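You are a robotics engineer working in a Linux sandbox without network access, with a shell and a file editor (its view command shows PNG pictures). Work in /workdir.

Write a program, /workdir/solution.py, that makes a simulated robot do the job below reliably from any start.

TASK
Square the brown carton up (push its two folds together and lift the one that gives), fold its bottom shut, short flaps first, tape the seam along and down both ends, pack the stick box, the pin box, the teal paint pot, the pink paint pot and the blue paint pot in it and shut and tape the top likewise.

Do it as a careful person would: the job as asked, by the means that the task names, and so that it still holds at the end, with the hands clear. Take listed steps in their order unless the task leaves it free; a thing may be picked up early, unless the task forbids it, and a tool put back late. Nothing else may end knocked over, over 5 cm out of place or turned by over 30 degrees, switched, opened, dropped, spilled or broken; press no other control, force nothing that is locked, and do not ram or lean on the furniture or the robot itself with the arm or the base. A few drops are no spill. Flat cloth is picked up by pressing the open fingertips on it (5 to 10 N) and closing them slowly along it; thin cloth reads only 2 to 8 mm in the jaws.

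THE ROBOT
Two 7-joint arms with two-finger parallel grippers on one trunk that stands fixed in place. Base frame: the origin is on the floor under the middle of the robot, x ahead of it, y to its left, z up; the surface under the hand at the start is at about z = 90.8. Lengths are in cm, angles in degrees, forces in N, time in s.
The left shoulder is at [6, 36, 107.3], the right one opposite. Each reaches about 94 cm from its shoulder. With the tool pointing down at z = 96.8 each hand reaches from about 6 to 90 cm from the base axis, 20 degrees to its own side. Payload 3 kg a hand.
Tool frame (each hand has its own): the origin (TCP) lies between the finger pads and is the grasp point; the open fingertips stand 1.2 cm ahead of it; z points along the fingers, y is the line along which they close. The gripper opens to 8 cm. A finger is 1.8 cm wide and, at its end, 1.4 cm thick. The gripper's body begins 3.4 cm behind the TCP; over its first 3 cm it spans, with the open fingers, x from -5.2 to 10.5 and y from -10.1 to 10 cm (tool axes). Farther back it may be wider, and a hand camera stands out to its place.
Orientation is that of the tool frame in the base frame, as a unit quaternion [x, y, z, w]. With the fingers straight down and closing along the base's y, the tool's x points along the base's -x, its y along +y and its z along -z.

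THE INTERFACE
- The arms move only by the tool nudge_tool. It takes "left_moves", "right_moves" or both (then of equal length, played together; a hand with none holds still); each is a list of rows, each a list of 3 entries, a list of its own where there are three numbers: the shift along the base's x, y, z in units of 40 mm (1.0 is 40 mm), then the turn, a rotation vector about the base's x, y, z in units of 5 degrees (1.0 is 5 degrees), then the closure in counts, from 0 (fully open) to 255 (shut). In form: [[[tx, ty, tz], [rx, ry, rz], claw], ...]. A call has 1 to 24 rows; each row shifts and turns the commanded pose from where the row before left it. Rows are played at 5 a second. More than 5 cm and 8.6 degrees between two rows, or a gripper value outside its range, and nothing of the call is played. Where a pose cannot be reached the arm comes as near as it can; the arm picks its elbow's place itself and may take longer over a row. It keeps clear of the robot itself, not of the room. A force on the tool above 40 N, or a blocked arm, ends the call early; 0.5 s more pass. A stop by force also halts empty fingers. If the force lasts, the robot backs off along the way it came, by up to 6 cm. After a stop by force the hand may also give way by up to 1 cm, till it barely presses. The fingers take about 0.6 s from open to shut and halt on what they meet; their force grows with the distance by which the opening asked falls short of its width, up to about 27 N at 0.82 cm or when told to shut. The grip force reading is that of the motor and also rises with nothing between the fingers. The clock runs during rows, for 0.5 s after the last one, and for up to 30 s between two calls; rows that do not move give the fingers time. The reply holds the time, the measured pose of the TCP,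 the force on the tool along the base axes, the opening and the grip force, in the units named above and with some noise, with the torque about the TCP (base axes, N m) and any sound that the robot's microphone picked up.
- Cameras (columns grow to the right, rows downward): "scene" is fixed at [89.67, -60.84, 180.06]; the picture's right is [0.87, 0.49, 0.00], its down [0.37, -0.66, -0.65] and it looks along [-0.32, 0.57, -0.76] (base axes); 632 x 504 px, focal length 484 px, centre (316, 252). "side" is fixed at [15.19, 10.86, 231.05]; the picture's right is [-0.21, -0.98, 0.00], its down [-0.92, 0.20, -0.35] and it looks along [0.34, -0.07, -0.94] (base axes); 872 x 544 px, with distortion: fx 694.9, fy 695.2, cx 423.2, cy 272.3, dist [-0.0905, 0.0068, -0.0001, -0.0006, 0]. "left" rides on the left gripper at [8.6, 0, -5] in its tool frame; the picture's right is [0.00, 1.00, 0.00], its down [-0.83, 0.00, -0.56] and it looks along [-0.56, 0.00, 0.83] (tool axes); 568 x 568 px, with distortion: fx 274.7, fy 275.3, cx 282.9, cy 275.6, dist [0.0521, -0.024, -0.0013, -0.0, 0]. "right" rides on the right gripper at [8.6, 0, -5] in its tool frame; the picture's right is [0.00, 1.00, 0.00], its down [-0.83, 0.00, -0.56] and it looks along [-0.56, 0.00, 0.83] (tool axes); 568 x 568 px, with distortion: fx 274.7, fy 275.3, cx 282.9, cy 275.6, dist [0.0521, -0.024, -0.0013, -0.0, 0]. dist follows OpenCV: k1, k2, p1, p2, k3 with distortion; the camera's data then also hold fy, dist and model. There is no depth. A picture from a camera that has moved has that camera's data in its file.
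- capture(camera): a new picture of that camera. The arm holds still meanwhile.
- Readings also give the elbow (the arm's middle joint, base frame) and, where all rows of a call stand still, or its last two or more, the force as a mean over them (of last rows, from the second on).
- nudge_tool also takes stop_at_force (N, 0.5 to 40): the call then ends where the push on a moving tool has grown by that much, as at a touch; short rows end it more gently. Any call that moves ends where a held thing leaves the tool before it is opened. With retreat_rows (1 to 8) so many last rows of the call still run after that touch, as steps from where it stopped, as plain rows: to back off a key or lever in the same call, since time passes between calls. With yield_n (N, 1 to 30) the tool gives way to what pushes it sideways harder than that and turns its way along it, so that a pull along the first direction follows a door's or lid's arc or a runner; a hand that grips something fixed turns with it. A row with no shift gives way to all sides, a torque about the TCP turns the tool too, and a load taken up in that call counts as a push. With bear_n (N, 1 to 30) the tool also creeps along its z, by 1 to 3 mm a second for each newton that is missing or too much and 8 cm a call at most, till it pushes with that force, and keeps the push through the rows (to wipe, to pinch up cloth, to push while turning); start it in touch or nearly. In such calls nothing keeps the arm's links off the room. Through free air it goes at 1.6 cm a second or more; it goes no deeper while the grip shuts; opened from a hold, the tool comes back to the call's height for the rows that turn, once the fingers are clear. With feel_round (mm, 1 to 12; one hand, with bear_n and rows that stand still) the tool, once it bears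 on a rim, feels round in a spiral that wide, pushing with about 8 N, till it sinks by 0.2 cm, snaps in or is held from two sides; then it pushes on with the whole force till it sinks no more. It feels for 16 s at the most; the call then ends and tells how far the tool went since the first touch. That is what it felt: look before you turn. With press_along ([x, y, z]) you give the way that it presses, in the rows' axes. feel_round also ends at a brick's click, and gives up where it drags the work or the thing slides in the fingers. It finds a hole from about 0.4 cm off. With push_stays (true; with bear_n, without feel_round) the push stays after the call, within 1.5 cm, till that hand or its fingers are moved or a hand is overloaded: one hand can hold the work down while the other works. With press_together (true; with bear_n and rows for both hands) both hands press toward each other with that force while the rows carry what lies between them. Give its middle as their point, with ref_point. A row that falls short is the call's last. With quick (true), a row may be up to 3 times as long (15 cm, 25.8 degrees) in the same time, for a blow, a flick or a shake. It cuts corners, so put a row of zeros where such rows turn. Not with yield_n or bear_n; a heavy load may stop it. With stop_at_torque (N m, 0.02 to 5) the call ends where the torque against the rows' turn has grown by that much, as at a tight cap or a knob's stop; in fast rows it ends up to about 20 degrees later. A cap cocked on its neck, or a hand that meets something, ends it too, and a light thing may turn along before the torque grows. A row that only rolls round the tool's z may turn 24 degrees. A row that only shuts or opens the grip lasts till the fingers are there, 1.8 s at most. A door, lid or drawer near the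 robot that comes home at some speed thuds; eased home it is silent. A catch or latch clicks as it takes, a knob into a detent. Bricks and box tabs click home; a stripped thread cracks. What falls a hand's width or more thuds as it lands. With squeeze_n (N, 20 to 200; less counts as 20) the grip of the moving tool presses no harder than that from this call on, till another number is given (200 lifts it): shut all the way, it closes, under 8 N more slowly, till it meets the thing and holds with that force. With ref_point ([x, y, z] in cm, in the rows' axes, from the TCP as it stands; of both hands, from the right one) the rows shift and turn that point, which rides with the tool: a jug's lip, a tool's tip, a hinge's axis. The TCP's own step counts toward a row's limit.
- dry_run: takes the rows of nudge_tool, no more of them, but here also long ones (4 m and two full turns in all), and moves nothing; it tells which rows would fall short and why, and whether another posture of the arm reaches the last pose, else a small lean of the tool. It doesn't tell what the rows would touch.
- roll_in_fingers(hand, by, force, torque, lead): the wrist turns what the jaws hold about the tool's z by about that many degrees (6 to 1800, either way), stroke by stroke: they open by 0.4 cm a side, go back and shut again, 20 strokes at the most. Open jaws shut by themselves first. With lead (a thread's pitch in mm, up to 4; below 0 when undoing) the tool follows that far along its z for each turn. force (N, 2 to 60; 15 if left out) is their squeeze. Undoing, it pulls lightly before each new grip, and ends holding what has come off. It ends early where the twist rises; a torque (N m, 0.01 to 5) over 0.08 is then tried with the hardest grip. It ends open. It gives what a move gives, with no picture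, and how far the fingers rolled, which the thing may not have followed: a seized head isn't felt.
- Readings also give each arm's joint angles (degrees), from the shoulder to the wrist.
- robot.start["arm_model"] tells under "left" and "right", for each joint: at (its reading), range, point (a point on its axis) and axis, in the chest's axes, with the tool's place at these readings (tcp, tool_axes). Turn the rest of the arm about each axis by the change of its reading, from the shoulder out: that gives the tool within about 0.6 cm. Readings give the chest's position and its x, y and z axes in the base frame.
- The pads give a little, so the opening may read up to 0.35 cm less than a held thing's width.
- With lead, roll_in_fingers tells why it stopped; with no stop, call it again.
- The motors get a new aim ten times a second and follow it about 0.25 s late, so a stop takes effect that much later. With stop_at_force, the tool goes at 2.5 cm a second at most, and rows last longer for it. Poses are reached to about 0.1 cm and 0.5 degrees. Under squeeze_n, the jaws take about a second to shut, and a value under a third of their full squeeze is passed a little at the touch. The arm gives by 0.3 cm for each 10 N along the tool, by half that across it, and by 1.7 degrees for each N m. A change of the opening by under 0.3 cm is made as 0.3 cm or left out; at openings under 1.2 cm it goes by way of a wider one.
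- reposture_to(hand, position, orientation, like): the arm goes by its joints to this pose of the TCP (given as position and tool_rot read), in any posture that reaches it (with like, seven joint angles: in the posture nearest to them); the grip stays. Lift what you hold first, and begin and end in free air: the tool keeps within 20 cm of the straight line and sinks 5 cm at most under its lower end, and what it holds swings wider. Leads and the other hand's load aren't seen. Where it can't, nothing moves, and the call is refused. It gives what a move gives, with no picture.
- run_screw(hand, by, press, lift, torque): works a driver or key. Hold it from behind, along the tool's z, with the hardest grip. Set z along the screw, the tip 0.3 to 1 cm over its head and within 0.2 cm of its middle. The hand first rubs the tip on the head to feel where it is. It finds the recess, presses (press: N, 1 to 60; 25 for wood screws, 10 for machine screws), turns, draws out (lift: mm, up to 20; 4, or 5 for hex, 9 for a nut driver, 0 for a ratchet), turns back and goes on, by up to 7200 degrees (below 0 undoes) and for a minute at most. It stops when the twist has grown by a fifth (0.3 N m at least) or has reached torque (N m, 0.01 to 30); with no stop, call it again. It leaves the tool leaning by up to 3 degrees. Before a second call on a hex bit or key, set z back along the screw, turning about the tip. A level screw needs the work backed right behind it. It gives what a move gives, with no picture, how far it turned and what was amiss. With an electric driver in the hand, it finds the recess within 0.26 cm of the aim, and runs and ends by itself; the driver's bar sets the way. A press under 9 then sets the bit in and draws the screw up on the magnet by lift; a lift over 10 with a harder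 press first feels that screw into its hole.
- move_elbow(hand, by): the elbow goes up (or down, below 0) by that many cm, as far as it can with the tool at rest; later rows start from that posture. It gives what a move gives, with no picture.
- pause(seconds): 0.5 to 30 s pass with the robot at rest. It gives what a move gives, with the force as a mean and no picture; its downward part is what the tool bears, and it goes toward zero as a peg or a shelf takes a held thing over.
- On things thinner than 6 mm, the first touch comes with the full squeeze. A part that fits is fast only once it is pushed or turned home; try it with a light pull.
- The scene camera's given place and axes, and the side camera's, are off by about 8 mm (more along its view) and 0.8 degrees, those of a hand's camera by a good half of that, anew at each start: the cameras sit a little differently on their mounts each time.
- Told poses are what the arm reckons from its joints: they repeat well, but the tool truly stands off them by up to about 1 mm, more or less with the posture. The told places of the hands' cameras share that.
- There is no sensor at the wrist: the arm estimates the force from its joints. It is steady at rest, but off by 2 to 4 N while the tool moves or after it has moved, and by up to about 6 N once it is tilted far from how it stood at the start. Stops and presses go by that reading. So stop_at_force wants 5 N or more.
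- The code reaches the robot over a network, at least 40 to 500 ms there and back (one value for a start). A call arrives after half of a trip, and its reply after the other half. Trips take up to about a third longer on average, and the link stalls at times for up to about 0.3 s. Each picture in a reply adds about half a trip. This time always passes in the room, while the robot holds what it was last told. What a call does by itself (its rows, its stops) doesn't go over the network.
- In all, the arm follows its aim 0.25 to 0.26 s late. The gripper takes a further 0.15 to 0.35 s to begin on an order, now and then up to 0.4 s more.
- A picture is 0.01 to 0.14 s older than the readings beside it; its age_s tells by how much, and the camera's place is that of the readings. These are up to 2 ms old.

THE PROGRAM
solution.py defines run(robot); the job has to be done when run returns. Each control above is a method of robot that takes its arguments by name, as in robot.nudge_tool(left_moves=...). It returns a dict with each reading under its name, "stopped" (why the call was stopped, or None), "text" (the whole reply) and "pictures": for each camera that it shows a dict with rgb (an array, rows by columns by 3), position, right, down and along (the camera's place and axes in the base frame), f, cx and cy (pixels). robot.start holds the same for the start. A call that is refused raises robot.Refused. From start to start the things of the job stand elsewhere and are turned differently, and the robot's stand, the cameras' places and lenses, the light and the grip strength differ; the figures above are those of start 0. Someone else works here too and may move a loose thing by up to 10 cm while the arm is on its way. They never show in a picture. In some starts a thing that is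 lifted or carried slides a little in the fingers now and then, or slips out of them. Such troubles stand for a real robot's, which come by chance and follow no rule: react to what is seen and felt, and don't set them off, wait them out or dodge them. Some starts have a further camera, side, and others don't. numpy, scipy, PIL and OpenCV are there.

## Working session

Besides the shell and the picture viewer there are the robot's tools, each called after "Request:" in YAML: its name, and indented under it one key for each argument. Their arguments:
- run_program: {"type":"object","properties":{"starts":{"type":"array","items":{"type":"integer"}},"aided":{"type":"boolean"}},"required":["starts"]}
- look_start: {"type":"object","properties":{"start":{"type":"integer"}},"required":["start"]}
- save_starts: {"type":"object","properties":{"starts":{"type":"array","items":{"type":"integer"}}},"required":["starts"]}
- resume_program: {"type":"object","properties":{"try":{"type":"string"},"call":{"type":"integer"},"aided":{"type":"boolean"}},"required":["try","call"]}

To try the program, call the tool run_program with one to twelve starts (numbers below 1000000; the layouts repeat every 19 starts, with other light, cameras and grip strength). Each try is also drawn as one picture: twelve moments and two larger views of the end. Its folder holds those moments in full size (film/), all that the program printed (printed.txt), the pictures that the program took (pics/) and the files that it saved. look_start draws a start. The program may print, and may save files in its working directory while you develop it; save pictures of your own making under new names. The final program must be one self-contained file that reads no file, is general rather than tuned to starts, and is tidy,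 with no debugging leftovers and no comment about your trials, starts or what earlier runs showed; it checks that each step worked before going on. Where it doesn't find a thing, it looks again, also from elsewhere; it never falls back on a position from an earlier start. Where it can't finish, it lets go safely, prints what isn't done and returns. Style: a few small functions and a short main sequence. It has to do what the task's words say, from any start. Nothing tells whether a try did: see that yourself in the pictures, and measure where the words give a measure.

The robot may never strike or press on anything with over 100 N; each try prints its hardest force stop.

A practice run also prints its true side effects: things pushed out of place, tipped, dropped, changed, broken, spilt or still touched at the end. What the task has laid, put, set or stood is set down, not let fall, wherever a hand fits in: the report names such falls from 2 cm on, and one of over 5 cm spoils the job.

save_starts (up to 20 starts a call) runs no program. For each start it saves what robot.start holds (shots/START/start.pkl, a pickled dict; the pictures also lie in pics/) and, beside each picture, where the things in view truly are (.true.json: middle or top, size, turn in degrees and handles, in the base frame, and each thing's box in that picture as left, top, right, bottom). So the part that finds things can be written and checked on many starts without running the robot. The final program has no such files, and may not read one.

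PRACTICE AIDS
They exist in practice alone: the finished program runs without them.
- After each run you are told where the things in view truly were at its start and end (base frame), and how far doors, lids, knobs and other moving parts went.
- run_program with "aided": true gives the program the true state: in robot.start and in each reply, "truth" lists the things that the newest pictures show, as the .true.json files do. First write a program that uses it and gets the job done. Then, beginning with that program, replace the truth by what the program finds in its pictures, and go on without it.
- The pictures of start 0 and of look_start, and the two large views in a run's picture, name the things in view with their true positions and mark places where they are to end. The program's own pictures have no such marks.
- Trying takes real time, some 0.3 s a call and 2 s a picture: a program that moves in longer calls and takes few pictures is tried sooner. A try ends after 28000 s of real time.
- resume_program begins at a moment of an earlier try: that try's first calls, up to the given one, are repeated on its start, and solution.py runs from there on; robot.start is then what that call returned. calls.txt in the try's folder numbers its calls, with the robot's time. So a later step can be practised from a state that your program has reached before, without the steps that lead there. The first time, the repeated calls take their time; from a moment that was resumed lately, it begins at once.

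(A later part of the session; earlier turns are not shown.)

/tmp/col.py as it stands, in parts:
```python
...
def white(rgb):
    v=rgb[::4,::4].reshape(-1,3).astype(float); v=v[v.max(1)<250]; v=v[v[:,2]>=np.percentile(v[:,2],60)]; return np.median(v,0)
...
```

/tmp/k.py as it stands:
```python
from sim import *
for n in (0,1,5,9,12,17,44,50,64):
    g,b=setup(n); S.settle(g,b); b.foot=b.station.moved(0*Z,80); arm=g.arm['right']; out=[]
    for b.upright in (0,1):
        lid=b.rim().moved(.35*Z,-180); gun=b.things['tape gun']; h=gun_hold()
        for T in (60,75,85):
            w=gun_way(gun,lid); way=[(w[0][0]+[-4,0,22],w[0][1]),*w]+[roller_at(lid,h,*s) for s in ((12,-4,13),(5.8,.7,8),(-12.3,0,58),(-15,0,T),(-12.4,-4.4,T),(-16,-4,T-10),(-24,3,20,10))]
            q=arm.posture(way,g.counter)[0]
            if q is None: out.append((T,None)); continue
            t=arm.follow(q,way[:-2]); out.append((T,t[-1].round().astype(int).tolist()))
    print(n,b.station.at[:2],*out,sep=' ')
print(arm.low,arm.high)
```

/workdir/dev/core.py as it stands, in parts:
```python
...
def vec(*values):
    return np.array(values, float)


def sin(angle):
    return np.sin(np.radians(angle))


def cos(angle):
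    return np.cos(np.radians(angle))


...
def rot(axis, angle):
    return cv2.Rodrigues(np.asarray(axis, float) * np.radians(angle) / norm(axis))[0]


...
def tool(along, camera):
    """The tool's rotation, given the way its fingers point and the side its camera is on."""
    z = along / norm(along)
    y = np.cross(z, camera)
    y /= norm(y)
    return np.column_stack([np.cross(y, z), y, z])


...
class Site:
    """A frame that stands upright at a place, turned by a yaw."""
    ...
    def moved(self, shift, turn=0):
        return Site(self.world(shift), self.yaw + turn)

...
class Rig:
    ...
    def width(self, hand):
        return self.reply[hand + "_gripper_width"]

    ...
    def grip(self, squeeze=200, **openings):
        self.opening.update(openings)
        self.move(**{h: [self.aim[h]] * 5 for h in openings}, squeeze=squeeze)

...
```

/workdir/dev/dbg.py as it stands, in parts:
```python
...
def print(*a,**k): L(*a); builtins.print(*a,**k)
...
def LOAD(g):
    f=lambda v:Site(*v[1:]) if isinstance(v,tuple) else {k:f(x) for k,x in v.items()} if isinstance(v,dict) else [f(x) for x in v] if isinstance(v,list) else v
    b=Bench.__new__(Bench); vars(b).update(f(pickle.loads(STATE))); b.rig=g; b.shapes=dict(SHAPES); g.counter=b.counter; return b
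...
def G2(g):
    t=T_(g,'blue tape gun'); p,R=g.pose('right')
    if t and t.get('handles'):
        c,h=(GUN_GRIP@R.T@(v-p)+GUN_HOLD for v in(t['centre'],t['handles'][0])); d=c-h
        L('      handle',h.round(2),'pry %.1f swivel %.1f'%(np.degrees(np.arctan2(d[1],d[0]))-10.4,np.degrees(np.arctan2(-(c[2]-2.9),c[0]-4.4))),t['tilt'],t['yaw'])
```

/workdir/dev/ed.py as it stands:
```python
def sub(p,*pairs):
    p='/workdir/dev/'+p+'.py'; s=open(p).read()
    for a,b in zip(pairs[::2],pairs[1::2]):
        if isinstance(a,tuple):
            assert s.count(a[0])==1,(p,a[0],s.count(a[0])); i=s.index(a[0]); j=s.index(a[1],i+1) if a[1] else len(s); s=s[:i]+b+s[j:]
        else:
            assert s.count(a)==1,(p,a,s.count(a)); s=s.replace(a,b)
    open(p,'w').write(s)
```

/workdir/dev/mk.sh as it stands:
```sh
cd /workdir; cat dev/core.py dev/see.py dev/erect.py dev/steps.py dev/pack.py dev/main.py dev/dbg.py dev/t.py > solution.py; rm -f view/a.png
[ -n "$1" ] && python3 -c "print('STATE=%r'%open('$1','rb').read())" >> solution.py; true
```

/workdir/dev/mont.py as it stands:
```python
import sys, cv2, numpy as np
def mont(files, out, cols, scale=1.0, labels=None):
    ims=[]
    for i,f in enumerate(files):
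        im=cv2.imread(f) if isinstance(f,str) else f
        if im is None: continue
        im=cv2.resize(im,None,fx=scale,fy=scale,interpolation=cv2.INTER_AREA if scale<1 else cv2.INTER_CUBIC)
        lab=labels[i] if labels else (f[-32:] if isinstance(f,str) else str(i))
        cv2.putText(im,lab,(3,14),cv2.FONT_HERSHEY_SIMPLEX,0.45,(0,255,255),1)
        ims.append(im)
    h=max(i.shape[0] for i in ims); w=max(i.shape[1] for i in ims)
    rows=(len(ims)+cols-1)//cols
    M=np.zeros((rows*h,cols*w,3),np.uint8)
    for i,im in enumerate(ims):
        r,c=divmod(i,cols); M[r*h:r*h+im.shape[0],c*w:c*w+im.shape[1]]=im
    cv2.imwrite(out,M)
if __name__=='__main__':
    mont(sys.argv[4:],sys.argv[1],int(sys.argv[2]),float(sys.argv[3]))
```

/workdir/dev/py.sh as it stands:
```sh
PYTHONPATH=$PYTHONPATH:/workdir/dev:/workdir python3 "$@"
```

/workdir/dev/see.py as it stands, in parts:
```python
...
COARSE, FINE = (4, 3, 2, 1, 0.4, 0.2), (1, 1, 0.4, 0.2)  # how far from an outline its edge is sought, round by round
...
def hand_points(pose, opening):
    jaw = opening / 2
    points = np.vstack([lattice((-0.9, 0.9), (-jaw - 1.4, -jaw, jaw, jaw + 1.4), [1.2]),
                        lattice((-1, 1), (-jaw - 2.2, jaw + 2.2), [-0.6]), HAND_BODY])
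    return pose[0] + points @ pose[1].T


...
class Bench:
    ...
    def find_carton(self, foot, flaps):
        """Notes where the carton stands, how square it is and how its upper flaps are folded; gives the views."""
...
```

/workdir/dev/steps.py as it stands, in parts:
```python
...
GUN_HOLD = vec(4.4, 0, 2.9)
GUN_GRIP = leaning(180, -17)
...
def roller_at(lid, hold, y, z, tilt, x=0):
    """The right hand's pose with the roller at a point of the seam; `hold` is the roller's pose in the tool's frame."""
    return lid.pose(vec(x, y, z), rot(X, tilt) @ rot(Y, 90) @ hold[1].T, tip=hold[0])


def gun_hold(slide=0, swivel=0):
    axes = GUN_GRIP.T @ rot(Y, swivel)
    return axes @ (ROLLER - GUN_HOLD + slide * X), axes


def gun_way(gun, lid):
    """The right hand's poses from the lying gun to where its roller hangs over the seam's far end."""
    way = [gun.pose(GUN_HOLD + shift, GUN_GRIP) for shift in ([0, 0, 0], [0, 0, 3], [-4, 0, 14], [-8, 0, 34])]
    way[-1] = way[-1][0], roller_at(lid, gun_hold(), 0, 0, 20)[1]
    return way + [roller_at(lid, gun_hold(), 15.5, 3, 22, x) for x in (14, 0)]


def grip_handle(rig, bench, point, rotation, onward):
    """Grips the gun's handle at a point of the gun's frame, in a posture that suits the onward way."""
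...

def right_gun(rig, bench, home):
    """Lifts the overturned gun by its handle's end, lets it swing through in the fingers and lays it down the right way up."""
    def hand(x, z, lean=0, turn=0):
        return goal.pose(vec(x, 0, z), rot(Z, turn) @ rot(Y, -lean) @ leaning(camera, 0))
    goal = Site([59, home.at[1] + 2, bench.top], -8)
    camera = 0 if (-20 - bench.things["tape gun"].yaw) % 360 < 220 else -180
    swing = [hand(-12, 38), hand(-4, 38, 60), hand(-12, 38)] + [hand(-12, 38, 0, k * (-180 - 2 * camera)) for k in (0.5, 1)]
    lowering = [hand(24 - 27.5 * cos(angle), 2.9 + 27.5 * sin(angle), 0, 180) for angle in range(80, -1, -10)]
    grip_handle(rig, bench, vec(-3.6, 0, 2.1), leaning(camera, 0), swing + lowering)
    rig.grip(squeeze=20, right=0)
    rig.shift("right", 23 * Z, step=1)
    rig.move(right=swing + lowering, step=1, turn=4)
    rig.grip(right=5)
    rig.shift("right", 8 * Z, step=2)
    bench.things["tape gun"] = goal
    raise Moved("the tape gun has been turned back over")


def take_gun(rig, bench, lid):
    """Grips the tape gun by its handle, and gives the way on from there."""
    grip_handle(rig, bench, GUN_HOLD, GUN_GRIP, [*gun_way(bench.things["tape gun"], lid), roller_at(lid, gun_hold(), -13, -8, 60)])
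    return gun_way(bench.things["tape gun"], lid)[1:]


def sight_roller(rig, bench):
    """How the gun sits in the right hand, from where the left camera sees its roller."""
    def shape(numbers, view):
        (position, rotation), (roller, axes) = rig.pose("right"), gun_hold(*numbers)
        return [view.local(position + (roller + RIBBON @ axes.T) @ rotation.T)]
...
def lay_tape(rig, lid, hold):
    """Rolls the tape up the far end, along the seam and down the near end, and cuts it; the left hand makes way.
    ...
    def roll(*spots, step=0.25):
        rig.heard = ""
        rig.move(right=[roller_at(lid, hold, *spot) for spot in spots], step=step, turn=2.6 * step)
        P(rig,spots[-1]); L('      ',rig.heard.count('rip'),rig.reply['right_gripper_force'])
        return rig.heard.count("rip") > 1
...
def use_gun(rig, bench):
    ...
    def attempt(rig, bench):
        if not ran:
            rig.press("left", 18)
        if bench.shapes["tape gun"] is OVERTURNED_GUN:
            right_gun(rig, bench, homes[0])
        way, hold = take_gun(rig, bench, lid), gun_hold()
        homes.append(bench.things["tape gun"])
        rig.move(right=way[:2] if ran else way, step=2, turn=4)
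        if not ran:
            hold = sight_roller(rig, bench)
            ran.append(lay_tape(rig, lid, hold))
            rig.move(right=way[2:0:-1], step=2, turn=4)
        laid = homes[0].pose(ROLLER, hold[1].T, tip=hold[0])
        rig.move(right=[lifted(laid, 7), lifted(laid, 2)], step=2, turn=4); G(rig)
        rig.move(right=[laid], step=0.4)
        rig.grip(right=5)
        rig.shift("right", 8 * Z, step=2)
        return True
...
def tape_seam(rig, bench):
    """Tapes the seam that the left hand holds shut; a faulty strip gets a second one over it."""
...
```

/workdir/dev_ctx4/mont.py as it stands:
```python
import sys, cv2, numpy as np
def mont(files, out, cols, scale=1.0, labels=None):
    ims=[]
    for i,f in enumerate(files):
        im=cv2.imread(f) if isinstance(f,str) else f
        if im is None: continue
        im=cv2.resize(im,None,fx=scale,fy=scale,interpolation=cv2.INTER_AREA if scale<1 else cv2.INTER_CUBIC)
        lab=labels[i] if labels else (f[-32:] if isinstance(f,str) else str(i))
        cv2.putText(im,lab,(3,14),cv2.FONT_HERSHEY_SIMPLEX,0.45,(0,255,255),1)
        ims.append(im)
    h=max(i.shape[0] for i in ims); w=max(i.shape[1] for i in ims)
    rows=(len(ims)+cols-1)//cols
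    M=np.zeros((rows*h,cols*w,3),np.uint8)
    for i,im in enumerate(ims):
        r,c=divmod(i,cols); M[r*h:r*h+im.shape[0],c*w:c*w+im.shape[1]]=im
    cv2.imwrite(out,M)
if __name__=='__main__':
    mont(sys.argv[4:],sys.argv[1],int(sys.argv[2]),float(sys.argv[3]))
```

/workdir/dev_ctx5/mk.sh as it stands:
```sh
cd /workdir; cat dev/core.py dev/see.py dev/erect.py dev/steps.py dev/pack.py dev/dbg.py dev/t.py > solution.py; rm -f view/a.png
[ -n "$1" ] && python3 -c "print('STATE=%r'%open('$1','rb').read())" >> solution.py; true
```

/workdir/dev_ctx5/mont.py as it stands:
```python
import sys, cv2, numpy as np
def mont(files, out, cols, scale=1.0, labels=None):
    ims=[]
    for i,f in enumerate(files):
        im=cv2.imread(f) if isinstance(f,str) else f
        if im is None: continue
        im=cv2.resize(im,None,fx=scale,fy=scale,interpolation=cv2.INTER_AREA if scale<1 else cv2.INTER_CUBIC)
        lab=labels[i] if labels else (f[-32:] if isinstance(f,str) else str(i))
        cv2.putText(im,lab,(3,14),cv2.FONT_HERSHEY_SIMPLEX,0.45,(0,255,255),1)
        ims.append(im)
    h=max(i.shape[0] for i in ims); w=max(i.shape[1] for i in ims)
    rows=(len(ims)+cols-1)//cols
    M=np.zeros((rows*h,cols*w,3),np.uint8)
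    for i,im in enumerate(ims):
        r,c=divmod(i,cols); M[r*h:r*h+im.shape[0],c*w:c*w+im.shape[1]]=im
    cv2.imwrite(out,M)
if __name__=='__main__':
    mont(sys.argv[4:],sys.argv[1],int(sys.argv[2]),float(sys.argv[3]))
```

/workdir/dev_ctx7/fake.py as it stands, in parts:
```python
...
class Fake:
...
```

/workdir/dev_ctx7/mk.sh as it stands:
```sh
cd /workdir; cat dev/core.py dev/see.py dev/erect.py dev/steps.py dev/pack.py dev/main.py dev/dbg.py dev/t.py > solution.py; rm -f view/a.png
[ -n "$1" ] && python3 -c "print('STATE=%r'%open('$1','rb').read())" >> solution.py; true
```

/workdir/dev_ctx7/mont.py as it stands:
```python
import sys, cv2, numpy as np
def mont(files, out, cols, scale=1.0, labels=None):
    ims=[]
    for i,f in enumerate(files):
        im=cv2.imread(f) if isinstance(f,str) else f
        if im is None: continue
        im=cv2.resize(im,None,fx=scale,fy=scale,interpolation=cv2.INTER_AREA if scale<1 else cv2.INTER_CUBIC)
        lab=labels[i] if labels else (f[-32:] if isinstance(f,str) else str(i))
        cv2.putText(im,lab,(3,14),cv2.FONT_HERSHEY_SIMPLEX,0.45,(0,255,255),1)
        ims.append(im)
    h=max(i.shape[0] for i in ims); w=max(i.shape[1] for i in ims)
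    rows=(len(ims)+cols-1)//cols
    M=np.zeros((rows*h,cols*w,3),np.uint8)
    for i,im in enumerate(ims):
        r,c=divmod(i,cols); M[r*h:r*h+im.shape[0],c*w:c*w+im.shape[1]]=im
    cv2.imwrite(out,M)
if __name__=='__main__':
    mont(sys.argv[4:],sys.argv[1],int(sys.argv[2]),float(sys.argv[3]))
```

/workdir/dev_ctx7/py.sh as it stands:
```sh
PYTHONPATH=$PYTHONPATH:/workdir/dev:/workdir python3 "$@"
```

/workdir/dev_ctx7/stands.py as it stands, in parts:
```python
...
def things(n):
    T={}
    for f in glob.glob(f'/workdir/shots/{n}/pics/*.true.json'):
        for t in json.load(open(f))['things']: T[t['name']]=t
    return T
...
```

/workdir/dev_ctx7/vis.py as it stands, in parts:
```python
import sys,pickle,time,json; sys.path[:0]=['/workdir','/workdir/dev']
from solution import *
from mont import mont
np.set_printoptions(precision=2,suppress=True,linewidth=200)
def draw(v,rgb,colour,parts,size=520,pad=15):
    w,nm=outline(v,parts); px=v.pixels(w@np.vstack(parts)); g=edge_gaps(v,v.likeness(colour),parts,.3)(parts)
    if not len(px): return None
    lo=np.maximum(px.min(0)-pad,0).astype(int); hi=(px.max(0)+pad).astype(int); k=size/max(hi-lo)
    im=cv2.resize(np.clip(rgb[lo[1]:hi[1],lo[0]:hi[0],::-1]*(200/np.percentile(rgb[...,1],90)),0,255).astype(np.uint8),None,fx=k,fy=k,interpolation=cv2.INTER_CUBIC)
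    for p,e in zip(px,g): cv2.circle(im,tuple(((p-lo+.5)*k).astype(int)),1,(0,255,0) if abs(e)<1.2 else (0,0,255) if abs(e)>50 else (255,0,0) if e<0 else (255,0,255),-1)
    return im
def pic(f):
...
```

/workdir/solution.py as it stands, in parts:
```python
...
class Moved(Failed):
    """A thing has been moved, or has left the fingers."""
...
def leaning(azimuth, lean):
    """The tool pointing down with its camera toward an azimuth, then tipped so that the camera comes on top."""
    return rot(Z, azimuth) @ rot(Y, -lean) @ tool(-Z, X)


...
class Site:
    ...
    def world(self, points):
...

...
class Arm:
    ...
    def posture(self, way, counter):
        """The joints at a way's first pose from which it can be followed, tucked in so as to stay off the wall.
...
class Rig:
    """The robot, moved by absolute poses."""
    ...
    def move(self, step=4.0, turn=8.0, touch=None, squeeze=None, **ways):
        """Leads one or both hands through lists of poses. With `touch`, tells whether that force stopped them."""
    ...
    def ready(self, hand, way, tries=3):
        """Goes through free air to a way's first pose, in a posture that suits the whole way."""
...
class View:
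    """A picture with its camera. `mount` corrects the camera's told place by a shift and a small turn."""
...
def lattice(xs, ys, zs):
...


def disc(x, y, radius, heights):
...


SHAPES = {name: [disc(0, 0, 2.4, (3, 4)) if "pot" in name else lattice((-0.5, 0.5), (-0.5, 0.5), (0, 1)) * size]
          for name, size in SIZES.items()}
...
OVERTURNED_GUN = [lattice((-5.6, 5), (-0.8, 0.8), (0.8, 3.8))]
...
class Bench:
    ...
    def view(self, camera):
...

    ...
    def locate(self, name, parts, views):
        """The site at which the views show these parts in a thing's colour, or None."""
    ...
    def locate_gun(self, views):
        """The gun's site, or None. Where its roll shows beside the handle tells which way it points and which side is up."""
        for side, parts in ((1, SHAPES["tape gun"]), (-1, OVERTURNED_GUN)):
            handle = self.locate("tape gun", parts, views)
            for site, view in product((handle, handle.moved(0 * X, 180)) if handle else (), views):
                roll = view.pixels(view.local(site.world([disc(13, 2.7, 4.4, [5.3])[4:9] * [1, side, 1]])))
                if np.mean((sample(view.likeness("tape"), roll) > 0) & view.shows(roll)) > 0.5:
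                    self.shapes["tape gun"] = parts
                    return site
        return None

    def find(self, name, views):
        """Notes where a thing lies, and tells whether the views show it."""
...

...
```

```bash
cd /workdir && cat > /tmp/e.py <<'E'
from ed import sub
sub('steps', ('def turn_over(rig, bench):', '    way = [hands(angle, 19.5)'), '''def wall_holds(foot, angle, height, gap=-0.45):
    """Both hands' poses with their fingertips on the carton's long walls, rolled by an angle."""
    lean = 10 * cos(angle)
    return [foot.pose(vec(side * (8.85 + gap + 0.9 * abs(sin(lean))), 0, height),
                      rot(X, angle) @ rot(Y, -side * lean) @ tool(-side * X, -Z), tip=(0, 0, 1.2)) for side in (1, -1)]


def turn_over(rig, bench):
    """Takes the carton between both hands and stands it on its other end."""
    hands = partial(wall_holds, bench.foot)
''')
sub('core', 'from functools import cache', 'from functools import cache, partial')
sub('pack', '''    return np.concatenate(points)
''', '''    points += [hand_points(pose, 8) for hold in ((0, 11.5, 2), (180, 7.5, 1))
               for pose in wall_holds(bench.station.moved(0 * Z, 80), *hold)]
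    return np.concatenate(points)
''')
E
sh dev/py.sh /tmp/e.py; sh dev/mk.sh; grep -n -A6 "^def turn_over" dev/steps.py; sh dev/py.sh dev/plan.py | sed 's/||.*sway/sway/'
```

```text
242:def turn_over(rig, bench):
243-    """Takes the carton between both hands and stands it on its other end."""
244-    hands = partial(wall_holds, bench.foot)
245-    way = [hands(angle, 19.5) for angle in range(0, 181, 6)]
246-    leave = [hands(180, 7.5, 1), hands(180, 10, 2.5), hands(180, 28, 2.5)]
247-    rig.ready_both([hands(0, 34, 2), hands(0, 11.5, 2), *way, *leave])
248-    rig.both([hands(0, 11.5, 2)], step=2)
0 sway -1 2s
1 *pin /l(107,0)>-6,3 sway -6 4s
2 *blue/r(-135,0)>0,-7 *stic/l(-17,0)>16,11 *teal/l(0,15)>-4,0 sway -2 6s
4 *pink/l(195,0)>-6,0 sway -2 2s
5 sway -3 1s
6 *pink/l(0,46)>-28,16 *teal/l(30,46)>-9,20 sway -3 3s
7 *teal/l(0,0)>5,4 *pink/l(105,0)>-6,4 sway -3 2s
3 *pin /l(10,0)>2,13 *pin /l(225,0,s)>4,8 *pink/l(210,0)>14,5 *cart/r(0,0,s)>-5,5 sway -2 14s
8 *pin /l(18,0)>2,0 sway -5 1s
10 *pink/l(0,0)>0,7 sway -5 1s
9 *blue/r(-150,0)>2,-7 *teal/l(165,0)>-3,5 sway -8 2s
11 *teal/l(150,0)>0,2 *pin /l(107,0)>0,3 sway -4 2s
12 *teal/r(-180,0)>3,-25 *cart/r(0,0,s)>-3,0 sway -5 2s
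14 *stic/l(-13,0)>2,2 *cart/r(0,0,s)>-3,3 sway -7 1s
15 *teal/l(0,0)>3,0 sway -6 1s
13 sway -1 5s
16 *teal/l(0,30)>8,16 *pin /l(175,0)>6,-1 sway -3 3s
17 *blue/r(-75,0)>5,-8 *pin /l(107,0)>5,5 sway -3 2s
18 *blue/r(0,0)>0,7 *pin /l(62,0)>1,3 sway -2 2s
44 *pink/l(195,-15)>-5,12 sway -3 2s
64 *teal/l(0,0)>8,4 *pink/l(105,0)>-3,5 sway -7 2s
50 *teal/r(-180,0)>3,-25 *pink/l(-15,46)>-14,12 *cart/r(0,15,s)>-3,0 sway -3 3s
```

```bash
cd /workdir && sed -i 's/for T in (60,75,85)/for T in (68,)/' /tmp/k.py && sh dev/py.sh /tmp/k.py; cat > /tmp/e.py <<'E'
from ed import sub
sub('steps', "roller_at(lid, gun_hold(), -13, -8, 60)", "roller_at(lid, gun_hold(), -13, -5, 68)",
"""    roll((-13.8, 0.3, 60), (-15, 0, 60), (-14.6, -1.1, 60), step=0.4)
    ran &= roll((-12.4, -1.1, 60), (-12.4, -4.4, 60))
    roll((-16, -4, 45), (-24, 3, 20, 10), step=1.5)""", """    roll((-13.8, 0.3, 60), (-15, 0, 64), (-14.6, -1.1, 68), step=0.4)
    ran &= roll((-12.5, -1.1, 68), (-12.5, -4.4, 68), step=0.2)
    roll((-16, -4, 55), (-24, 3, 20, 10), step=1.5)""",
"rig.reply['right_gripper_force'])", "rig.reply['right_gripper_force']); G2(rig)")
E
sh dev/py.sh /tmp/e.py; cat > dev/t.py <<'E'
def main(g):
    b=LOAD(g); b.find_carton(Site([68.2,-3.5,b.top],79),(90,90)); tape_seam(g,b); print('done')
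E
sh dev/mk.sh runs/071_start112/fold_shut0.pkl; sed -n '124,131p' runs/071_start112/calls.txt
```

```text
0 [66. -4.] (68, [10, -37, 36, 155, 142, 43, -19]) (68, [9, -26, 37, 159, 152, 51, -36])
1 [66.  4.] (68, [19, -22, 34, 141, 152, 32, -34]) (68, [-4, -20, 57, 147, 160, 45, -39])
5 [66.  -2.9] (68, [14, -34, 33, 153, 143, 40, -22]) (68, [14, -23, 34, 157, 153, 48, -39])
9 [66.7  4. ] (68, [13, -21, 39, 142, 153, 35, -34]) (68, None)
12 [66.  -1.8] (68, [16, -31, 32, 151, 146, 39, -26]) (68, [17, -20, 32, 155, 155, 48, -43])
17 [67.4 -4. ] (68, [7, -36, 36, 153, 140, 44, -18]) (68, [5, -25, 39, 157, 150, 51, -35])
44 [66.  -2.8] (68, [18, -32, 29, 152, 144, 38, -25]) (68, [18, -22, 29, 157, 153, 47, -41])
50 [68. -4.] (68, [6, -36, 37, 152, 138, 44, -16]) (68, [3, -26, 40, 156, 148, 51, -33])
64 [66. -4.] (68, [13, -36, 33, 154, 141, 41, -20]) (68, [13, -25, 33, 159, 151, 50, -37])
[-160.  -95. -160.   28. -160.  -29. -205.] [160.  95. 160. 170. 160. 175. 115.]
124 277.2 s nudge_tool
125 278.8 s nudge_tool
126 282.8 s reposture_to
127 282.9 s capture
128 283.2 s capture
129 289.2 s reposture_to
130 291.3 s nudge_tool
131 291.5 s capture
```

Request:
resume_program:
  try: "071_start112"
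  call: 128
  aided: true

```text
start 112: the program ran to its end; ended at 413 s after 45 calls; force stops 0; side effects: none; picture: runs/074_start112/film.png
truly, at the start (base frame, cm): brown carton middle [69.0, 10.4, 91.7], turned -80.0 degrees; stick box middle [86.8, 32.7, 92.9], turned 10.0 degrees; brown carton inside top [64.6, 9.7, 100.4], turned -80.0 degrees; pin box middle [66.4, 30.1, 93.3], turned -73.0 degrees; teal paint pot middle [82.3, 43.2, 93.5], turned -18.0 degrees; pink paint pot middle [67.5, 44.5, 93.5], turned -82.0 degrees; blue paint pot middle [66.8, -23.6, 93.5], turned -92.0 degrees; brown carton back bottom flap middle [62.8, -7.9, 92.7], turned to 0.0 degrees (shut 90.0, open 0.0); brown carton right bottom flap middle [63.8, -11.3, 92.0], turned to -0.0 degrees (shut 90.0, open 0.0); brown carton left bottom flap middle [59.6, 12.3, 92.4], turned to 0.0 degrees (shut 90.0, open 0.0); brown carton left wall middle [68.4, 13.9, 92.4], turned to 2.0 degrees (shut 90.0, open 0.0); brown carton front bottom flap middle [59.8, 8.8, 91.7], turned to 0.0 degrees (shut 90.0, open 0.0); brown carton back wall middle [72.0, -6.3, 92.7], turned to 178.0 degrees (shut 90.0, open 0.0); brown carton left top flap middle [77.3, 15.5, 92.4], turned to 0.0 degrees (shut 90.0, open 0.0)
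truly, at the end (base frame, cm): brown carton middle [66.3, -12.0, 105.2], turned -11.0 degrees; stick box middle [86.8, 32.7, 92.9], turned 10.0 degrees; brown carton inside top [68.0, -3.5, 109.6], turned -11.0 degrees; pin box middle [71.9, 36.1, 93.3], turned -68.0 degrees; teal paint pot middle [82.3, 43.2, 93.5], turned -18.0 degrees; pink paint pot middle [67.5, 44.5, 93.5], turned -82.0 degrees; blue paint pot middle [66.8, -23.6, 93.5], turned -92.0 degrees; brown carton front bottom flap middle [67.2, -7.8, 110.2], turned to 90.2 degrees (shut 90.0, open 0.0); brown carton back bottom flap middle [69.3, 0.7, 110.2], turned to 90.3 degrees (shut 90.0, open 0.0); brown carton left bottom flap middle [60.5, -2.1, 109.9], turned to 90.0 degrees (shut 90.0, open 0.0); brown carton back wall middle [70.2, 4.9, 105.2], turned to 91.5 degrees (shut 90.0, open 0.0); brown carton left wall middle [56.3, -1.1, 105.2], turned to 88.5 degrees (shut 90.0, open 0.0); brown carton right bottom flap middle [76.0, -5.0, 109.9], turned to 90.0 degrees (shut 90.0, open 0.0); brown carton right wall middle [80.2, -5.9, 105.2], turned to 88.5 degrees (shut 90.0, open 0.0); brown carton front top flap middle [66.3, -12.0, 95.8], turned to -0.2 degrees (shut 90.0, open 0.0); brown carton back top flap middle [70.1, 4.9, 95.8], turned to 1.3 degrees (shut 90.0, open 0.0)
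truly, parts that move: brown carton back bottom flap turns from 90 (shut) to 0 (open) degrees: 0 at the start, -0.3 to 90.3 on the way, 90.3 at the end; brown carton right bottom flap turns from 90 (shut) to 0 (open) degrees: -0 at the start, -0.2 to 129.7 on the way, 90 at the end; brown carton left bottom flap turns from 90 (shut) to 0 (open) degrees: 0 at the start, -1.1 to 128.2 on the way, 90 at the end; brown carton left wall turns from 90 (shut) to 0 (open) degrees: 2 at the start, 2 to 94 on the way, 88.5 at the end; brown carton front bottom flap turns from 90 (shut) to 0 (open) degrees: 0 at the start, 0 to 90.3 on the way, 90.2 at the end; brown carton back wall turns from 90 (shut) to 0 (open) degrees: 178 at the start, 86 to 178 on the way, 91.5 at the end; brown carton left top flap turns from 90 (shut) to 0 (open) degrees: 0 at the start, 0 to 0 on the way, 0 at the end; brown carton front top flap turns from 90 (shut) to 0 (open) degrees: 0 at the start, -0.2 to 3 on the way, -0.2 at the end
done
```

```bash
cd /workdir && cat $(ls -d runs/*/ | tail -1)log.txt | sed -E 's/\([0-9. ,-]*, 90\) \[[^]]*\]//; s/ l\[.*//' | cut -c1-150 | paste -sd' ' | sed 's/ (/\n(/g' | tr -s ' '
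```

```text
 see standing [68.5 -3.4 78.3 87.6 87.2 91.4] 0.71 true [68. -3.7] 79.0 88.5 see tape gun [ 77.4 -37.5 13.7] 0.69 err [-0.11 0.13] roller [0.16 3.38] 0.64 309.2 ftf=3 [-2.7, -0.5, -3.5] 7.8 2.21 gun [0.15 0.03 2.61] tool [-4.8 1.7 1.8] [83.0, -6.1, 128.3] 94 [-2.7 -0.5 -3.5]
(15.5, -4.3, 13) 312.8 ftf=3 [-1.7, 0.3, -2.9] 7.8 2.21 0 21.0 handle [0.13 0.02 3.2 ] pry 0.2 swivel 3.7 90 -10.0
(11.5, -0.8, 22) 322.8 ftf=3 [0.6, -2.5, -3.0] 7.8 2.33 rip 2 20.4 handle [ 0.16 -0.35 3.13] pry 4.7 swivel 2.7 89 -14.0
(10.9, 1.6, 22) 326.5 ftf=3 [-1.5, -0.8, -1.9] 7.8 2.21 0 21.2 handle [0.31 0.04 3.14] pry -0.4 swivel 2.3 89 -14.0 lid 110.55 329.1 ftf=3 [-2.2, -0.2, 7.1] 7.8 2.21 r[-0.2, 0.11, 0.53]
(5.8, 0.7, 8) 334.2 ftf=3 [-0.8, -0.7, 6.7] 7.8 2.21 rip, rip r[-0.23, -0.11, 0.66] 2 21.3 handle [ 0.28 -0.03 3.12] pry 0.2 swivel 2.3 90 -12.0
(-12.3, 0.1, 58) 365.9 btf=3 [-2.1, -2.4, 2.8] 7.99 2.23 r[-0.02, -0.06, 0.57] 9 21.1 handle [ 0.22 -0.14 3.1 ] pry 2.2 swivel 2.7 90 -12.0
(-14.6, -1.1, 68) 370.1 btf=3 [-1.5, -0.5, -3.3] 7.99 2.21 0 20.9 handle [0.19 0.02 3.08] pry -0.4 swivel 2.7 90 -12.0
(-12.5, -4.4, 68) 377.1 btf=3 [-8.3, 0.3, -1.8] 7.99 2.42 2 21.0 handle [0.36 0.48 3.02] pry -6.7 swivel -0.1 91 -14.0
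(-24, 3, 20, 10) 380.8 btf=3 [-3.5, -0.6, -4.5] 7.99 2.35 snap 0 21.3 handle [0.42 0.34 3.04] pry -4.8 swivel 1.2 89 -17.0 gun [ 0.43 -0.02 2.15] tool [-4.9 1.7 2.3] [86.5, -33.6, 96.4] 4 [-0.2 -1.7 -4.1] see standing [68.4 -3.3 78.9 88.4 85.5 86.6] 0.75 true [68. -3.5] 79.0 88.5 tape [0.53 0.58 0.71] tape [0.62 0.63 0.69] done
```

```bash
cd /workdir
cat > /tmp/e.py <<'E'
from ed import sub
sub('steps', "roller_at(lid, gun_hold(), -13, -5, 68)", "roller_at(lid, gun_hold(), -13, -8, 60)",
"""    roll((-13.8, 0.3, 60), (-15, 0, 64), (-14.6, -1.1, 68), step=0.4)
    ran &= roll((-12.5, -1.1, 68), (-12.5, -4.4, 68), step=0.2)
    roll((-16, -4, 55), (-24, 3, 20, 10), step=1.5)""",
"""    tilt = np.interp(rig.reply["right_gripper_force"], (22, 32), (68, 60))  # a weak grip needs a shorter lever
    roll((-13.8, 0.3, 60), (-15, 0, 60), (-14.6, -1.1, tilt), step=0.4)
    ran &= roll((-12.45, -1.1, tilt), (-12.45, -4.4, tilt), step=0.2)
    roll((-16, -4, tilt - 15), (-24, 3, 20, 10), step=1.5)""",
"""    rig.grip(right=0)
    if abs(rig.width("right") - 2.2)""", """    rig.grip(squeeze=CARRYING, right=0)
    if abs(rig.width("right") - 2.2)""",
"""            hold = sight_roller(rig, bench)
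            ran.append(lay_tape(rig, lid, hold))
""", """            rig.grip(right=0)
            hold = sight_roller(rig, bench)
            ran.append(lay_tape(rig, lid, hold))
            rig.grip(squeeze=CARRYING, right=0)
""", "GUN_HOLD = vec(4.4, 0, 2.9)\n", "CARRYING = 24\nGUN_HOLD = vec(4.4, 0, 2.9)\n")
E
sh dev/py.sh /tmp/e.py; cat > dev/t.py <<'E'
def main(g):
    b=LOAD(g); tape_seam(g,b); print('done')
E
sh dev/mk.sh runs/071_start108/fold_shut1.pkl; tail -12 runs/071_start108/log.txt | cut -c1-200
```

```text
61 927.1 btf=-7 ftf=60 rtf=87 rw=88 (64.9, -12.3, 96.0, 169.0, 90) [0.2, -2.0, -1.1] [2.0, -1.8, 2.5] 7.99 0.32 
88 934.0 btf=83 ftf=60 (64.9, -12.5, 96.0, 169.0, 90) [0.5, 4.1, 5.7] [0.0, -4.4, 1.4] 7.99 0.32 
astride 942.1 btf=59 ftf=61 (64.9, -12.4, 95.9, 169.0, 90) [-0.8, 4.3, 8.7] [1.7, -2.0, 1.0] 7.99 0.32 
down 953.8  (64.9, -12.4, 95.9, 169.0, 90) [0.4, 0.2, 16.8] [1.4, -0.7, 0.9] 7.88 1.22  l[-0.04, -0.16, 1.05]
  see standing [66.4 -3.8 79.3 91.5 81.4 86.4] 0.75 true [66.6 -3.9] 259.0 88.3
== fold_shut1 960.0
  see tape gun [ 73.1 -38.4  13.9] 0.69 err [-0.05  0.21]
Looking again: stopped in row 16 (right hand): the held thing left the tool; the commanded pose is now the measured one.
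FAILED 1003.2 can't see the tape gun [('tape_seam', 1047), ('use_gun', 1027), ('keep_at', 647), ('find_all', 624), ('find_all', 624)]
 1003.2 btf=85 ftf=84 (64.9, -12.4, 95.9, 169.0, 90) [0.5, 2.2, 7.6] [-0.2, 0.5, -0.3] 7.99 7.99 
 l p [65.14, -3.94, 103.11] aim [ 65.14  -3.94 103.11] T [-0.02, -0.04, -0.18] q [34, 21, 1, 102, -18, 34, 38]
 r p [66.02, -27.01, 123.81] aim [ 66.   -27.   123.75] T [-0.14, 0.19, 0.15] q [-3, 9, 13, 81, -2, 88, -195]
```

Request:
resume_program:
  try: "071_start108"
  call: 421
  aided: true

```text
start 108: the program ran to its end; ended at 1006 s after 20 calls; force stops 0; side effects: kit carton back top is still touched; kit carton front top is still touched; picture: runs/075_start108/film.png
truly, at the start (base frame, cm): brown carton middle [76.5, 6.7, 90.9], turned -104.0 degrees; stick box middle [82.4, 38.3, 92.1], turned -45.0 degrees; brown carton inside top [72.2, 7.8, 99.6], turned -104.0 degrees; pin box middle [85.1, 25.9, 92.5], turned -170.0 degrees; teal paint pot middle [57.8, 42.4, 92.7], turned 75.0 degrees; pink paint pot middle [52.2, 25.1, 92.7], turned 46.0 degrees; blue paint pot middle [60.1, -41.1, 92.7], turned 88.0 degrees; brown carton back bottom flap middle [63.4, -7.5, 91.9], turned to 0.0 degrees (shut 90.0, open 0.0); brown carton right bottom flap middle [62.9, -11.0, 91.2], turned to -0.0 degrees (shut 90.0, open 0.0); brown carton back wall middle [72.5, -9.8, 91.9], turned to 178.0 degrees (shut 90.0, open 0.0); brown carton right wall middle [71.6, -13.2, 91.2], turned to 2.0 degrees (shut 90.0, open 0.0); brown carton left bottom flap middle [68.6, 12.3, 91.6], turned to 0.0 degrees (shut 90.0, open 0.0); brown carton front bottom flap middle [67.4, 9.0, 90.9], turned to 0.0 degrees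 (shut 90.0, open 0.0); brown carton right top flap middle [80.4, -15.3, 91.2], turned to -0.0 degrees (shut 90.0, open 0.0); brown carton back top flap middle [81.6, -12.0, 91.9], turned to 0.0 degrees (shut 90.0, open 0.0); brown carton left wall middle [77.3, 10.2, 91.6], turned to 2.0 degrees (shut 90.0, open 0.0)
truly, at the end (base frame, cm): brown carton middle [64.9, -12.4, 95.9], turned 169.0 degrees; stick box middle [66.4, -3.5, 92.5], turned 79.0 degrees; brown carton inside top [66.6, -3.9, 91.5], turned 169.0 degrees; pin box middle [56.8, -5.8, 93.2], turned 79.0 degrees; teal paint pot middle [57.8, 1.2, 93.4], turned -41.0 degrees; pink paint pot middle [74.5, -8.6, 93.4], turned 124.0 degrees; blue paint pot middle [75.7, -2.8, 93.4], turned -19.0 degrees; brown carton front top flap middle [65.7, -8.2, 101.5], turned to 83.7 degrees (shut 90.0, open 0.0); brown carton back top flap middle [66.9, 0.5, 101.4], turned to 85.1 degrees (shut 90.0, open 0.0); brown carton right top flap middle [58.6, -2.2, 100.7], turned to 89.6 degrees (shut 90.0, open 0.0); brown carton left top flap middle [74.0, -5.4, 100.7], turned to 89.6 degrees (shut 90.0, open 0.0); brown carton back wall middle [67.7, 4.7, 95.9], turned to 91.7 degrees (shut 90.0, open 0.0); brown carton front bottom flap middle [65.7, -8.2, 90.9], turned to 90.0 degrees (shut 90.0, open 0.0); brown carton back bottom flap middle [66.9, 0.5, 90.9], turned to 90.0 degrees (shut 90.0, open 0.0); brown carton right wall middle [54.4, -1.5, 95.9], turned to 88.3 degrees (shut 90.0, open 0.0); brown carton left bottom flap middle [74.0, -5.4, 91.3], turned to 89.7 degrees (shut 90.0, open 0.0)
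truly, parts that move: brown carton back bottom flap turns from 90 (shut) to 0 (open) degrees: 0 at the start, -0.6 to 90.3 on the way, 90 at the end; brown carton right bottom flap turns from 90 (shut) to 0 (open) degrees: -0 at the start, -0.1 to 129.3 on the way, 89.7 at the end; brown carton back wall turns from 90 (shut) to 0 (open) degrees: 178 at the start, 85.8 to 178 on the way, 91.7 at the end; brown carton right wall turns from 90 (shut) to 0 (open) degrees: 2 at the start, 2 to 94.2 on the way, 88.3 at the end; brown carton left bottom flap turns from 90 (shut) to 0 (open) degrees: 0 at the start, -1.1 to 128.6 on the way, 89.7 at the end; brown carton front bottom flap turns from 90 (shut) to 0 (open) degrees: 0 at the start, -0.1 to 90.3 on the way, 90 at the end; brown carton right top flap turns from 90 (shut) to 0 (open) degrees: -0 at the start, -0.2 to 127.2 on the way, 89.6 at the end; brown carton back top flap turns from 90 (shut) to 0 (open) degrees: 0 at the start, -6.8 to 90.3 on the way, 85.1 at the end
Looking again: stopped in row 17 (right hand): the held thing left the tool; the commanded pose is now the measured one.
FAILED 1005.5 can't see the tape gun [('tape_seam', 1053), ('use_gun', 1033), ('keep_at', 648), ('find_all', 625), ('find_all', 625)]
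```

```bash
cd /workdir && python3 dev/sum.py 075; grep "Look\|see tape" runs/075*/log.txt
```

```text
     FAILED 1005.5 can't see the tape gun [('tape_seam', 1053), ('use_gun', 1033), ('keep_at', 648), ('find_all', 625), ('find_all', 625)]
075_start108 [] rips  grip 0 err {} carton 0.0 share 0.00 corner 0 0 tape 0 parks 0
  see tape gun [ 73.  -38.4  13.9] 0.69 err [-0.05  0.21]
Looking again: stopped in row 17 (right hand): the held thing left the tool; the commanded pose is now the measured one.
```

```bash
cd /workdir && ls runs/075_start108/film runs/075_start108/pics | tr '\n' ' '; tail -22 runs/075_start108/calls.txt | head -10 | tr '\n' ' '; python3 dev/mont.py view/a.png 2 1 $(ls runs/075_start108/pics/*scene.png | tail -1) $(ls runs/071_start108/pics/*scene.png | tail -1)
```

```text
runs/075_start108/film: 00_0s.png 01_48s.png 02_86s.png 03_119s.png 04_171s.png 05_250s.png 06_352s.png 07_485s.png 08_672s.png 09_789s.png 10_925s.png 11_1006s.png  runs/075_start108/pics: 474_right.json 474_right.png 477_right.json 477_right.png 488_right.json 488_right.png 490_right.json 490_right.png 492_right.json 492_right.png 494_right.json 494_right.png 495_scene.json 495_scene.png 420 960.1 s capture 421 960.3 s capture 422 962.6 s reposture_to 423 964.6 s nudge_tool 424 964.7 s capture 425 970.2 s nudge_tool 426 973.8 s nudge_tool 427 979.2 s nudge_tool 428 983.6 s nudge_tool 429 985.6 s nudge_tool 
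```

View /workdir/view/a.png

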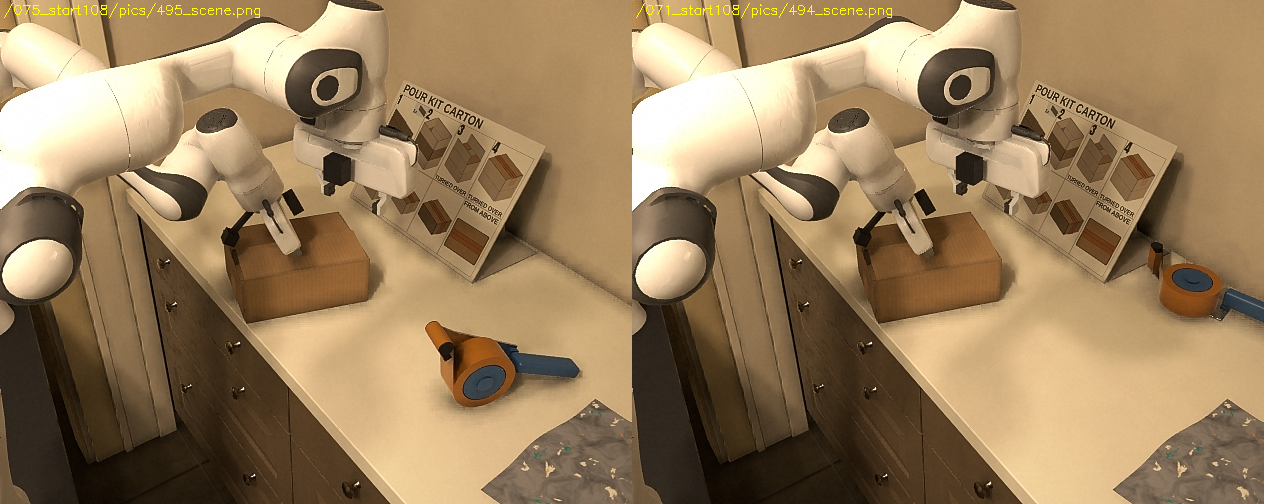

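```bash
cd /workdir && grep -n -B3 -A2 "OVERTURNED_GUN =" dev/see.py; grep -n "shapes" dev/*.py | cut -c1-170; sed -n '/^class View/,/^def sample/p' dev/see.py
```

```text
142-SHAPES = {name: [disc(0, 0, 2.4, (3, 4)) if "pot" in name else lattice((-0.5, 0.5), (-0.5, 0.5), (0, 1)) * size]
143-          for name, size in SIZES.items()}
144-SHAPES["tape gun"] = [lattice((-5.6, 6.9), (-0.8, 0.8), (1.4, 4.4)), disc(12.9, 2.85, 3.55, [5.5])]
145:OVERTURNED_GUN = [lattice((-5.6, 5), (-0.8, 0.8), (0.8, 3.8))]
146-
147-
dev/dbg.py:44:    pickle.dump(f({**{k:v for k,v in vars(b).items() if k not in('rig','shapes')},'counter':b.rig.counter}),open(tag+'.pkl','wb'))
dev/dbg.py:47:    b=Bench.__new__(Bench); vars(b).update(f(pickle.loads(STATE))); b.rig=g; b.shapes=dict(SHAPES); g.counter=b.counter; return b
dev/see.py:128:# ---------------------------------------------------------------- shapes
dev/see.py:214:        self.rig, self.top, self.things, self.shapes, self.fixed = rig, rig.arm["left"].shoulder[2] - 16, {}, dict(SHAPES), []
dev/see.py:261:                    self.shapes["tape gun"] = parts
dev/see.py:310:        now = self.locate(name, self.shapes[name], [self.view(hand) for hand in hands])
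dev/steps.py:191:        if bench.shapes["tape gun"] is OVERTURNED_GUN:
class View:
    """A picture with its camera. `mount` corrects the camera's told place by a shift and a small turn."""

    def __init__(self, camera, picture, white, mount):
        self.camera, self.mount, self.tint = camera, mount, tints(picture) - white
        self.light = picture["rgb"][..., 1] / np.float32(np.percentile(picture["rgb"][..., 1], 85))
        self.at, self.axes = picture["position"], np.column_stack([picture[k] for k in ("right", "down", "along")])
        self.focal, self.centre = vec(picture["f"], picture.get("fy", picture["f"])), vec(picture["cx"], picture["cy"])
        self.bend = picture.get("dist", np.zeros(5))

    def local(self, points, mount=None):
        shift, turn = np.split(self.mount if mount is None else mount, 2)
        seen = (points - self.at) @ self.axes
        return seen + shift + np.cross(np.radians(turn), seen)

    def pixels(self, seen):
        flat = seen[..., :2] / np.maximum(seen[..., 2:], 1)
        square, skew = np.minimum((flat ** 2).sum(-1, keepdims=True), 2.2), self.bend[3:1:-1]
        swell = 1 + self.bend[0] * square + self.bend[1] * square ** 2 + 2 * (flat @ skew)[..., None]
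        return (flat * swell + skew * square) * self.focal + self.centre

    def shows(self, pixels):
        """Which pixels are in the picture and not behind the camera's own hand."""
        flat = (pixels - self.centre) / self.focal
        hidden = (flat[..., 1] > 0.78) | (flat[..., 1] > 0.26) & (abs(flat[..., 0]) > 0.3)
        return ((pixels > 3) & (pixels < vec(*self.light.shape[::-1]) - 4)).all(-1) & ~(hidden & (self.camera in HANDS))

    def likeness(self, colour):
        """A picture that is positive where this one has the colour."""
        hue, tolerance, saturation = COLOURS[colour]
        along, across = np.moveaxis(self.tint @ np.float32(rot(Z, hue)[:2, :2]), -1, 0)
        return np.minimum(along - saturation, along - abs(across) * cos(tolerance) / sin(tolerance)).astype(np.float32)

    def blobs(self, colour, height):
        """Where the largest bright patches of a colour would lie at this height."""
        mask = cv2.morphologyEx(np.uint8((self.likeness(colour) > 0) & (self.light > 0.3 * (colour == "carton"))),
                                cv2.MORPH_OPEN, np.ones((3, 3)))
        _, _, stats, centres = cv2.connectedComponentsWithStats(mask)
        chosen = [i for i in np.argsort(-stats[1:, 4])[:3] + 1 if stats[i, 4] > 60]
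        rays = np.c_[(centres[chosen] - self.centre) / self.focal, np.ones(len(chosen))] @ self.axes.T
        return [self.at + ray * (height - self.at[2]) / ray[2] for ray in rays if ray[2] < -0.3]


def sample(image, pixels):
```

```bash
cd /workdir && cat > /tmp/e.py <<'E'
from ed import sub
sub('steps', """    rig.grip(squeeze=CARRYING, right=0)
    if abs(""", """    rig.grip(right=0)
    if abs(""",
"""            rig.grip(right=0)
            hold = sight""", """            hold = sight""", """            rig.grip(squeeze=CARRYING, right=0)
""", "", "CARRYING = 24\n", "",
"""        if bench.shapes["tape gun"] is OVERTURNED_GUN:
            right_gun(rig, bench, homes[0])
        way, hold = take_gun(rig, bench, lid), gun_hold()
""", """        way, hold = take_gun(rig, bench, lid), gun_hold()
""",
('def right_gun(', '    swing = '), '''def camera_along(gun):
    """The azimuth along the gun, forward or back, to which the right wrist can turn its camera."""
    return 0 if (-20 - gun.yaw) % 360 < 220 else -180


def topple_gun(rig, bench):
    """Pushes the gun over from its edge onto a face."""
    gun = bench.things["tape gun"]
    way = [gun.pose(vec(11, y, z), leaning(camera_along(gun), 0)) for y, z in ((7, 24), (7, 9.3), (-3, 9.3), (-3, 24))]
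    rig.ready("right", way)
    rig.opening["right"] = 0
    rig.move(right=way[1:], step=1)


def flip_gun(rig, bench):
    """Lifts the gun by its handle's end, lets it swing through in the fingers and lays it handily on its other face."""
    def hand(x, z, lean=0, turn=0):
        return goal.pose(vec(x, 0, z), rot(Z, turn) @ rot(Y, -lean) @ leaning(camera, 0))
    goal, camera = Site([59, bench.station.at[1] - 33, bench.top], -8), camera_along(bench.things["tape gun"])
''',
('''    raise Moved("the tape gun has been turned back over")''', '''    return gun_way(bench.things["tape gun"], lid)[1:]'''), '''

def take_gun(rig, bench, lid):
    """Grips the tape gun by its handle, and gives the way on from there; a gun that lies badly is laid anew first."""
    onward = [*gun_way(bench.things["tape gun"], lid), roller_at(lid, gun_hold(), -13, -8, 60)]
    if bench.lie != "face up" or rig.arm["right"].posture(onward, rig.counter)[0] is None:
        (topple_gun if bench.lie == "on edge" else flip_gun)(rig, bench)
        raise Moved("the tape gun has been laid anew")
    grip_handle(rig, bench, GUN_HOLD, GUN_GRIP, onward)
''')
sub('see', "OVERTURNED_GUN = [lattice((-5.6, 5), (-0.8, 0.8), (0.8, 3.8))]\n", '''# The ways in which the gun can lie: its blue parts, and points on its roll.
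GUN_LIES = {"face up": (SHAPES["tape gun"], disc(13, 2.7, 4.4, [5.3])[4:9]),
            "face down": ([lattice((-5.6, 5), (-0.8, 0.8), (0.8, 3.8))], disc(13, 2.7, 4.4, [5.3])[4:9] * [1, -1, 1]),
            "on edge": ([lattice((-5.3, 5), (-1.5, 1.5), (2, 3.6))], lattice((10, 12, 14), [0], [9]))}
''', "self.rig, self.top, self.things, self.shapes, self.fixed = rig, rig.arm[\"left\"].shoulder[2] - 16, {}, dict(SHAPES), []",
"self.rig, self.top, self.things, self.lie, self.fixed = rig, rig.arm[\"left\"].shoulder[2] - 16, {}, \"face up\", []",
"for side, parts in ((1, SHAPES[\"tape gun\"]), (-1, OVERTURNED_GUN)):", "for lie, (parts, on_roll) in GUN_LIES.items():",
"site.world([disc(13, 2.7, 4.4, [5.3])[4:9] * [1, side, 1]])", "site.world([on_roll])",
"self.shapes[\"tape gun\"] = parts", "self.lie = lie",
"        now = self.locate(name, self.shapes[name], [self.view(hand) for hand in hands])",
"        now = self.locate(name, GUN_LIES[self.lie][0] if name == \"tape gun\" else SHAPES[name], [self.view(h) for h in hands])")
sub('dbg', "b.shapes=dict(SHAPES)", "b.lie='face up'")
E
sh dev/py.sh /tmp/e.py; sed -n '/^def flip_gun/,/^def sight/p' dev/steps.py | tail -16; sh dev/mk.sh runs/071_start108/fold_shut1.pkl; cat > /tmp/v.py <<'E'
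from vis import *
import solution as S, glob
from fake import Fake
d='/workdir/runs/075_start108'
g=Rig(Fake()); b=LOAD(g); S.V=lambda b,n,best:builtins.print('  ',best)
vs=[View('right',pic(f'{d}/pics/{k}_right.png'),b.white['right'],b.mount['right']) for k in (488,490,492,494)]; g0=b.things['tape gun']
for s in (vs[:2],vs[:1],vs[1:2],vs[2:3],vs[3:]):
    b.things['tape gun']=g0; builtins.print(b.find('tape gun',s),b.lie,b.things['tape gun'].at,b.things['tape gun'].yaw)
E
sh dev/py.sh /tmp/v.py; python3 dev/mont.py view/a.png 4 .6 runs/075_start108/pics/4{88,90,92,94}_right.png
```

```text
    rig.grip(right=5)
    rig.shift("right", 8 * Z, step=2)
    bench.things["tape gun"] = goal


def take_gun(rig, bench, lid):
    """Grips the tape gun by its handle, and gives the way on from there; a gun that lies badly is laid anew first."""
    onward = [*gun_way(bench.things["tape gun"], lid), roller_at(lid, gun_hold(), -13, -8, 60)]
    if bench.lie != "face up" or rig.arm["right"].posture(onward, rig.counter)[0] is None:
        (topple_gun if bench.lie == "on edge" else flip_gun)(rig, bench)
        raise Moved("the tape gun has been laid anew")
    grip_handle(rig, bench, GUN_HOLD, GUN_GRIP, onward)
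    return gun_way(bench.things["tape gun"], lid)[1:]


def sight_roller(rig, bench):
   (None, 0.58)
   (None, 0.58)
   (None, 0.58)
False face up [ 73.24 -38.67  90.75] 15.592054095858007
   (None, 0.58)
   (None, 0.58)
   (None, 0.58)
False face up [ 73.24 -38.67  90.75] 15.592054095858007
   (None, 0.58)
   (None, 0.58)
   (None, 0.58)
False face up [ 73.24 -38.67  90.75] 15.592054095858007
   (None, 0.58)
   (None, 0.58)
   (None, 0.58)
False face up [ 73.24 -38.67  90.75] 15.592054095858007
   (None, 0.58)
   (None, 0.58)
   (None, 0.58)
False face up [ 73.24 -38.67  90.75] 15.592054095858007
```

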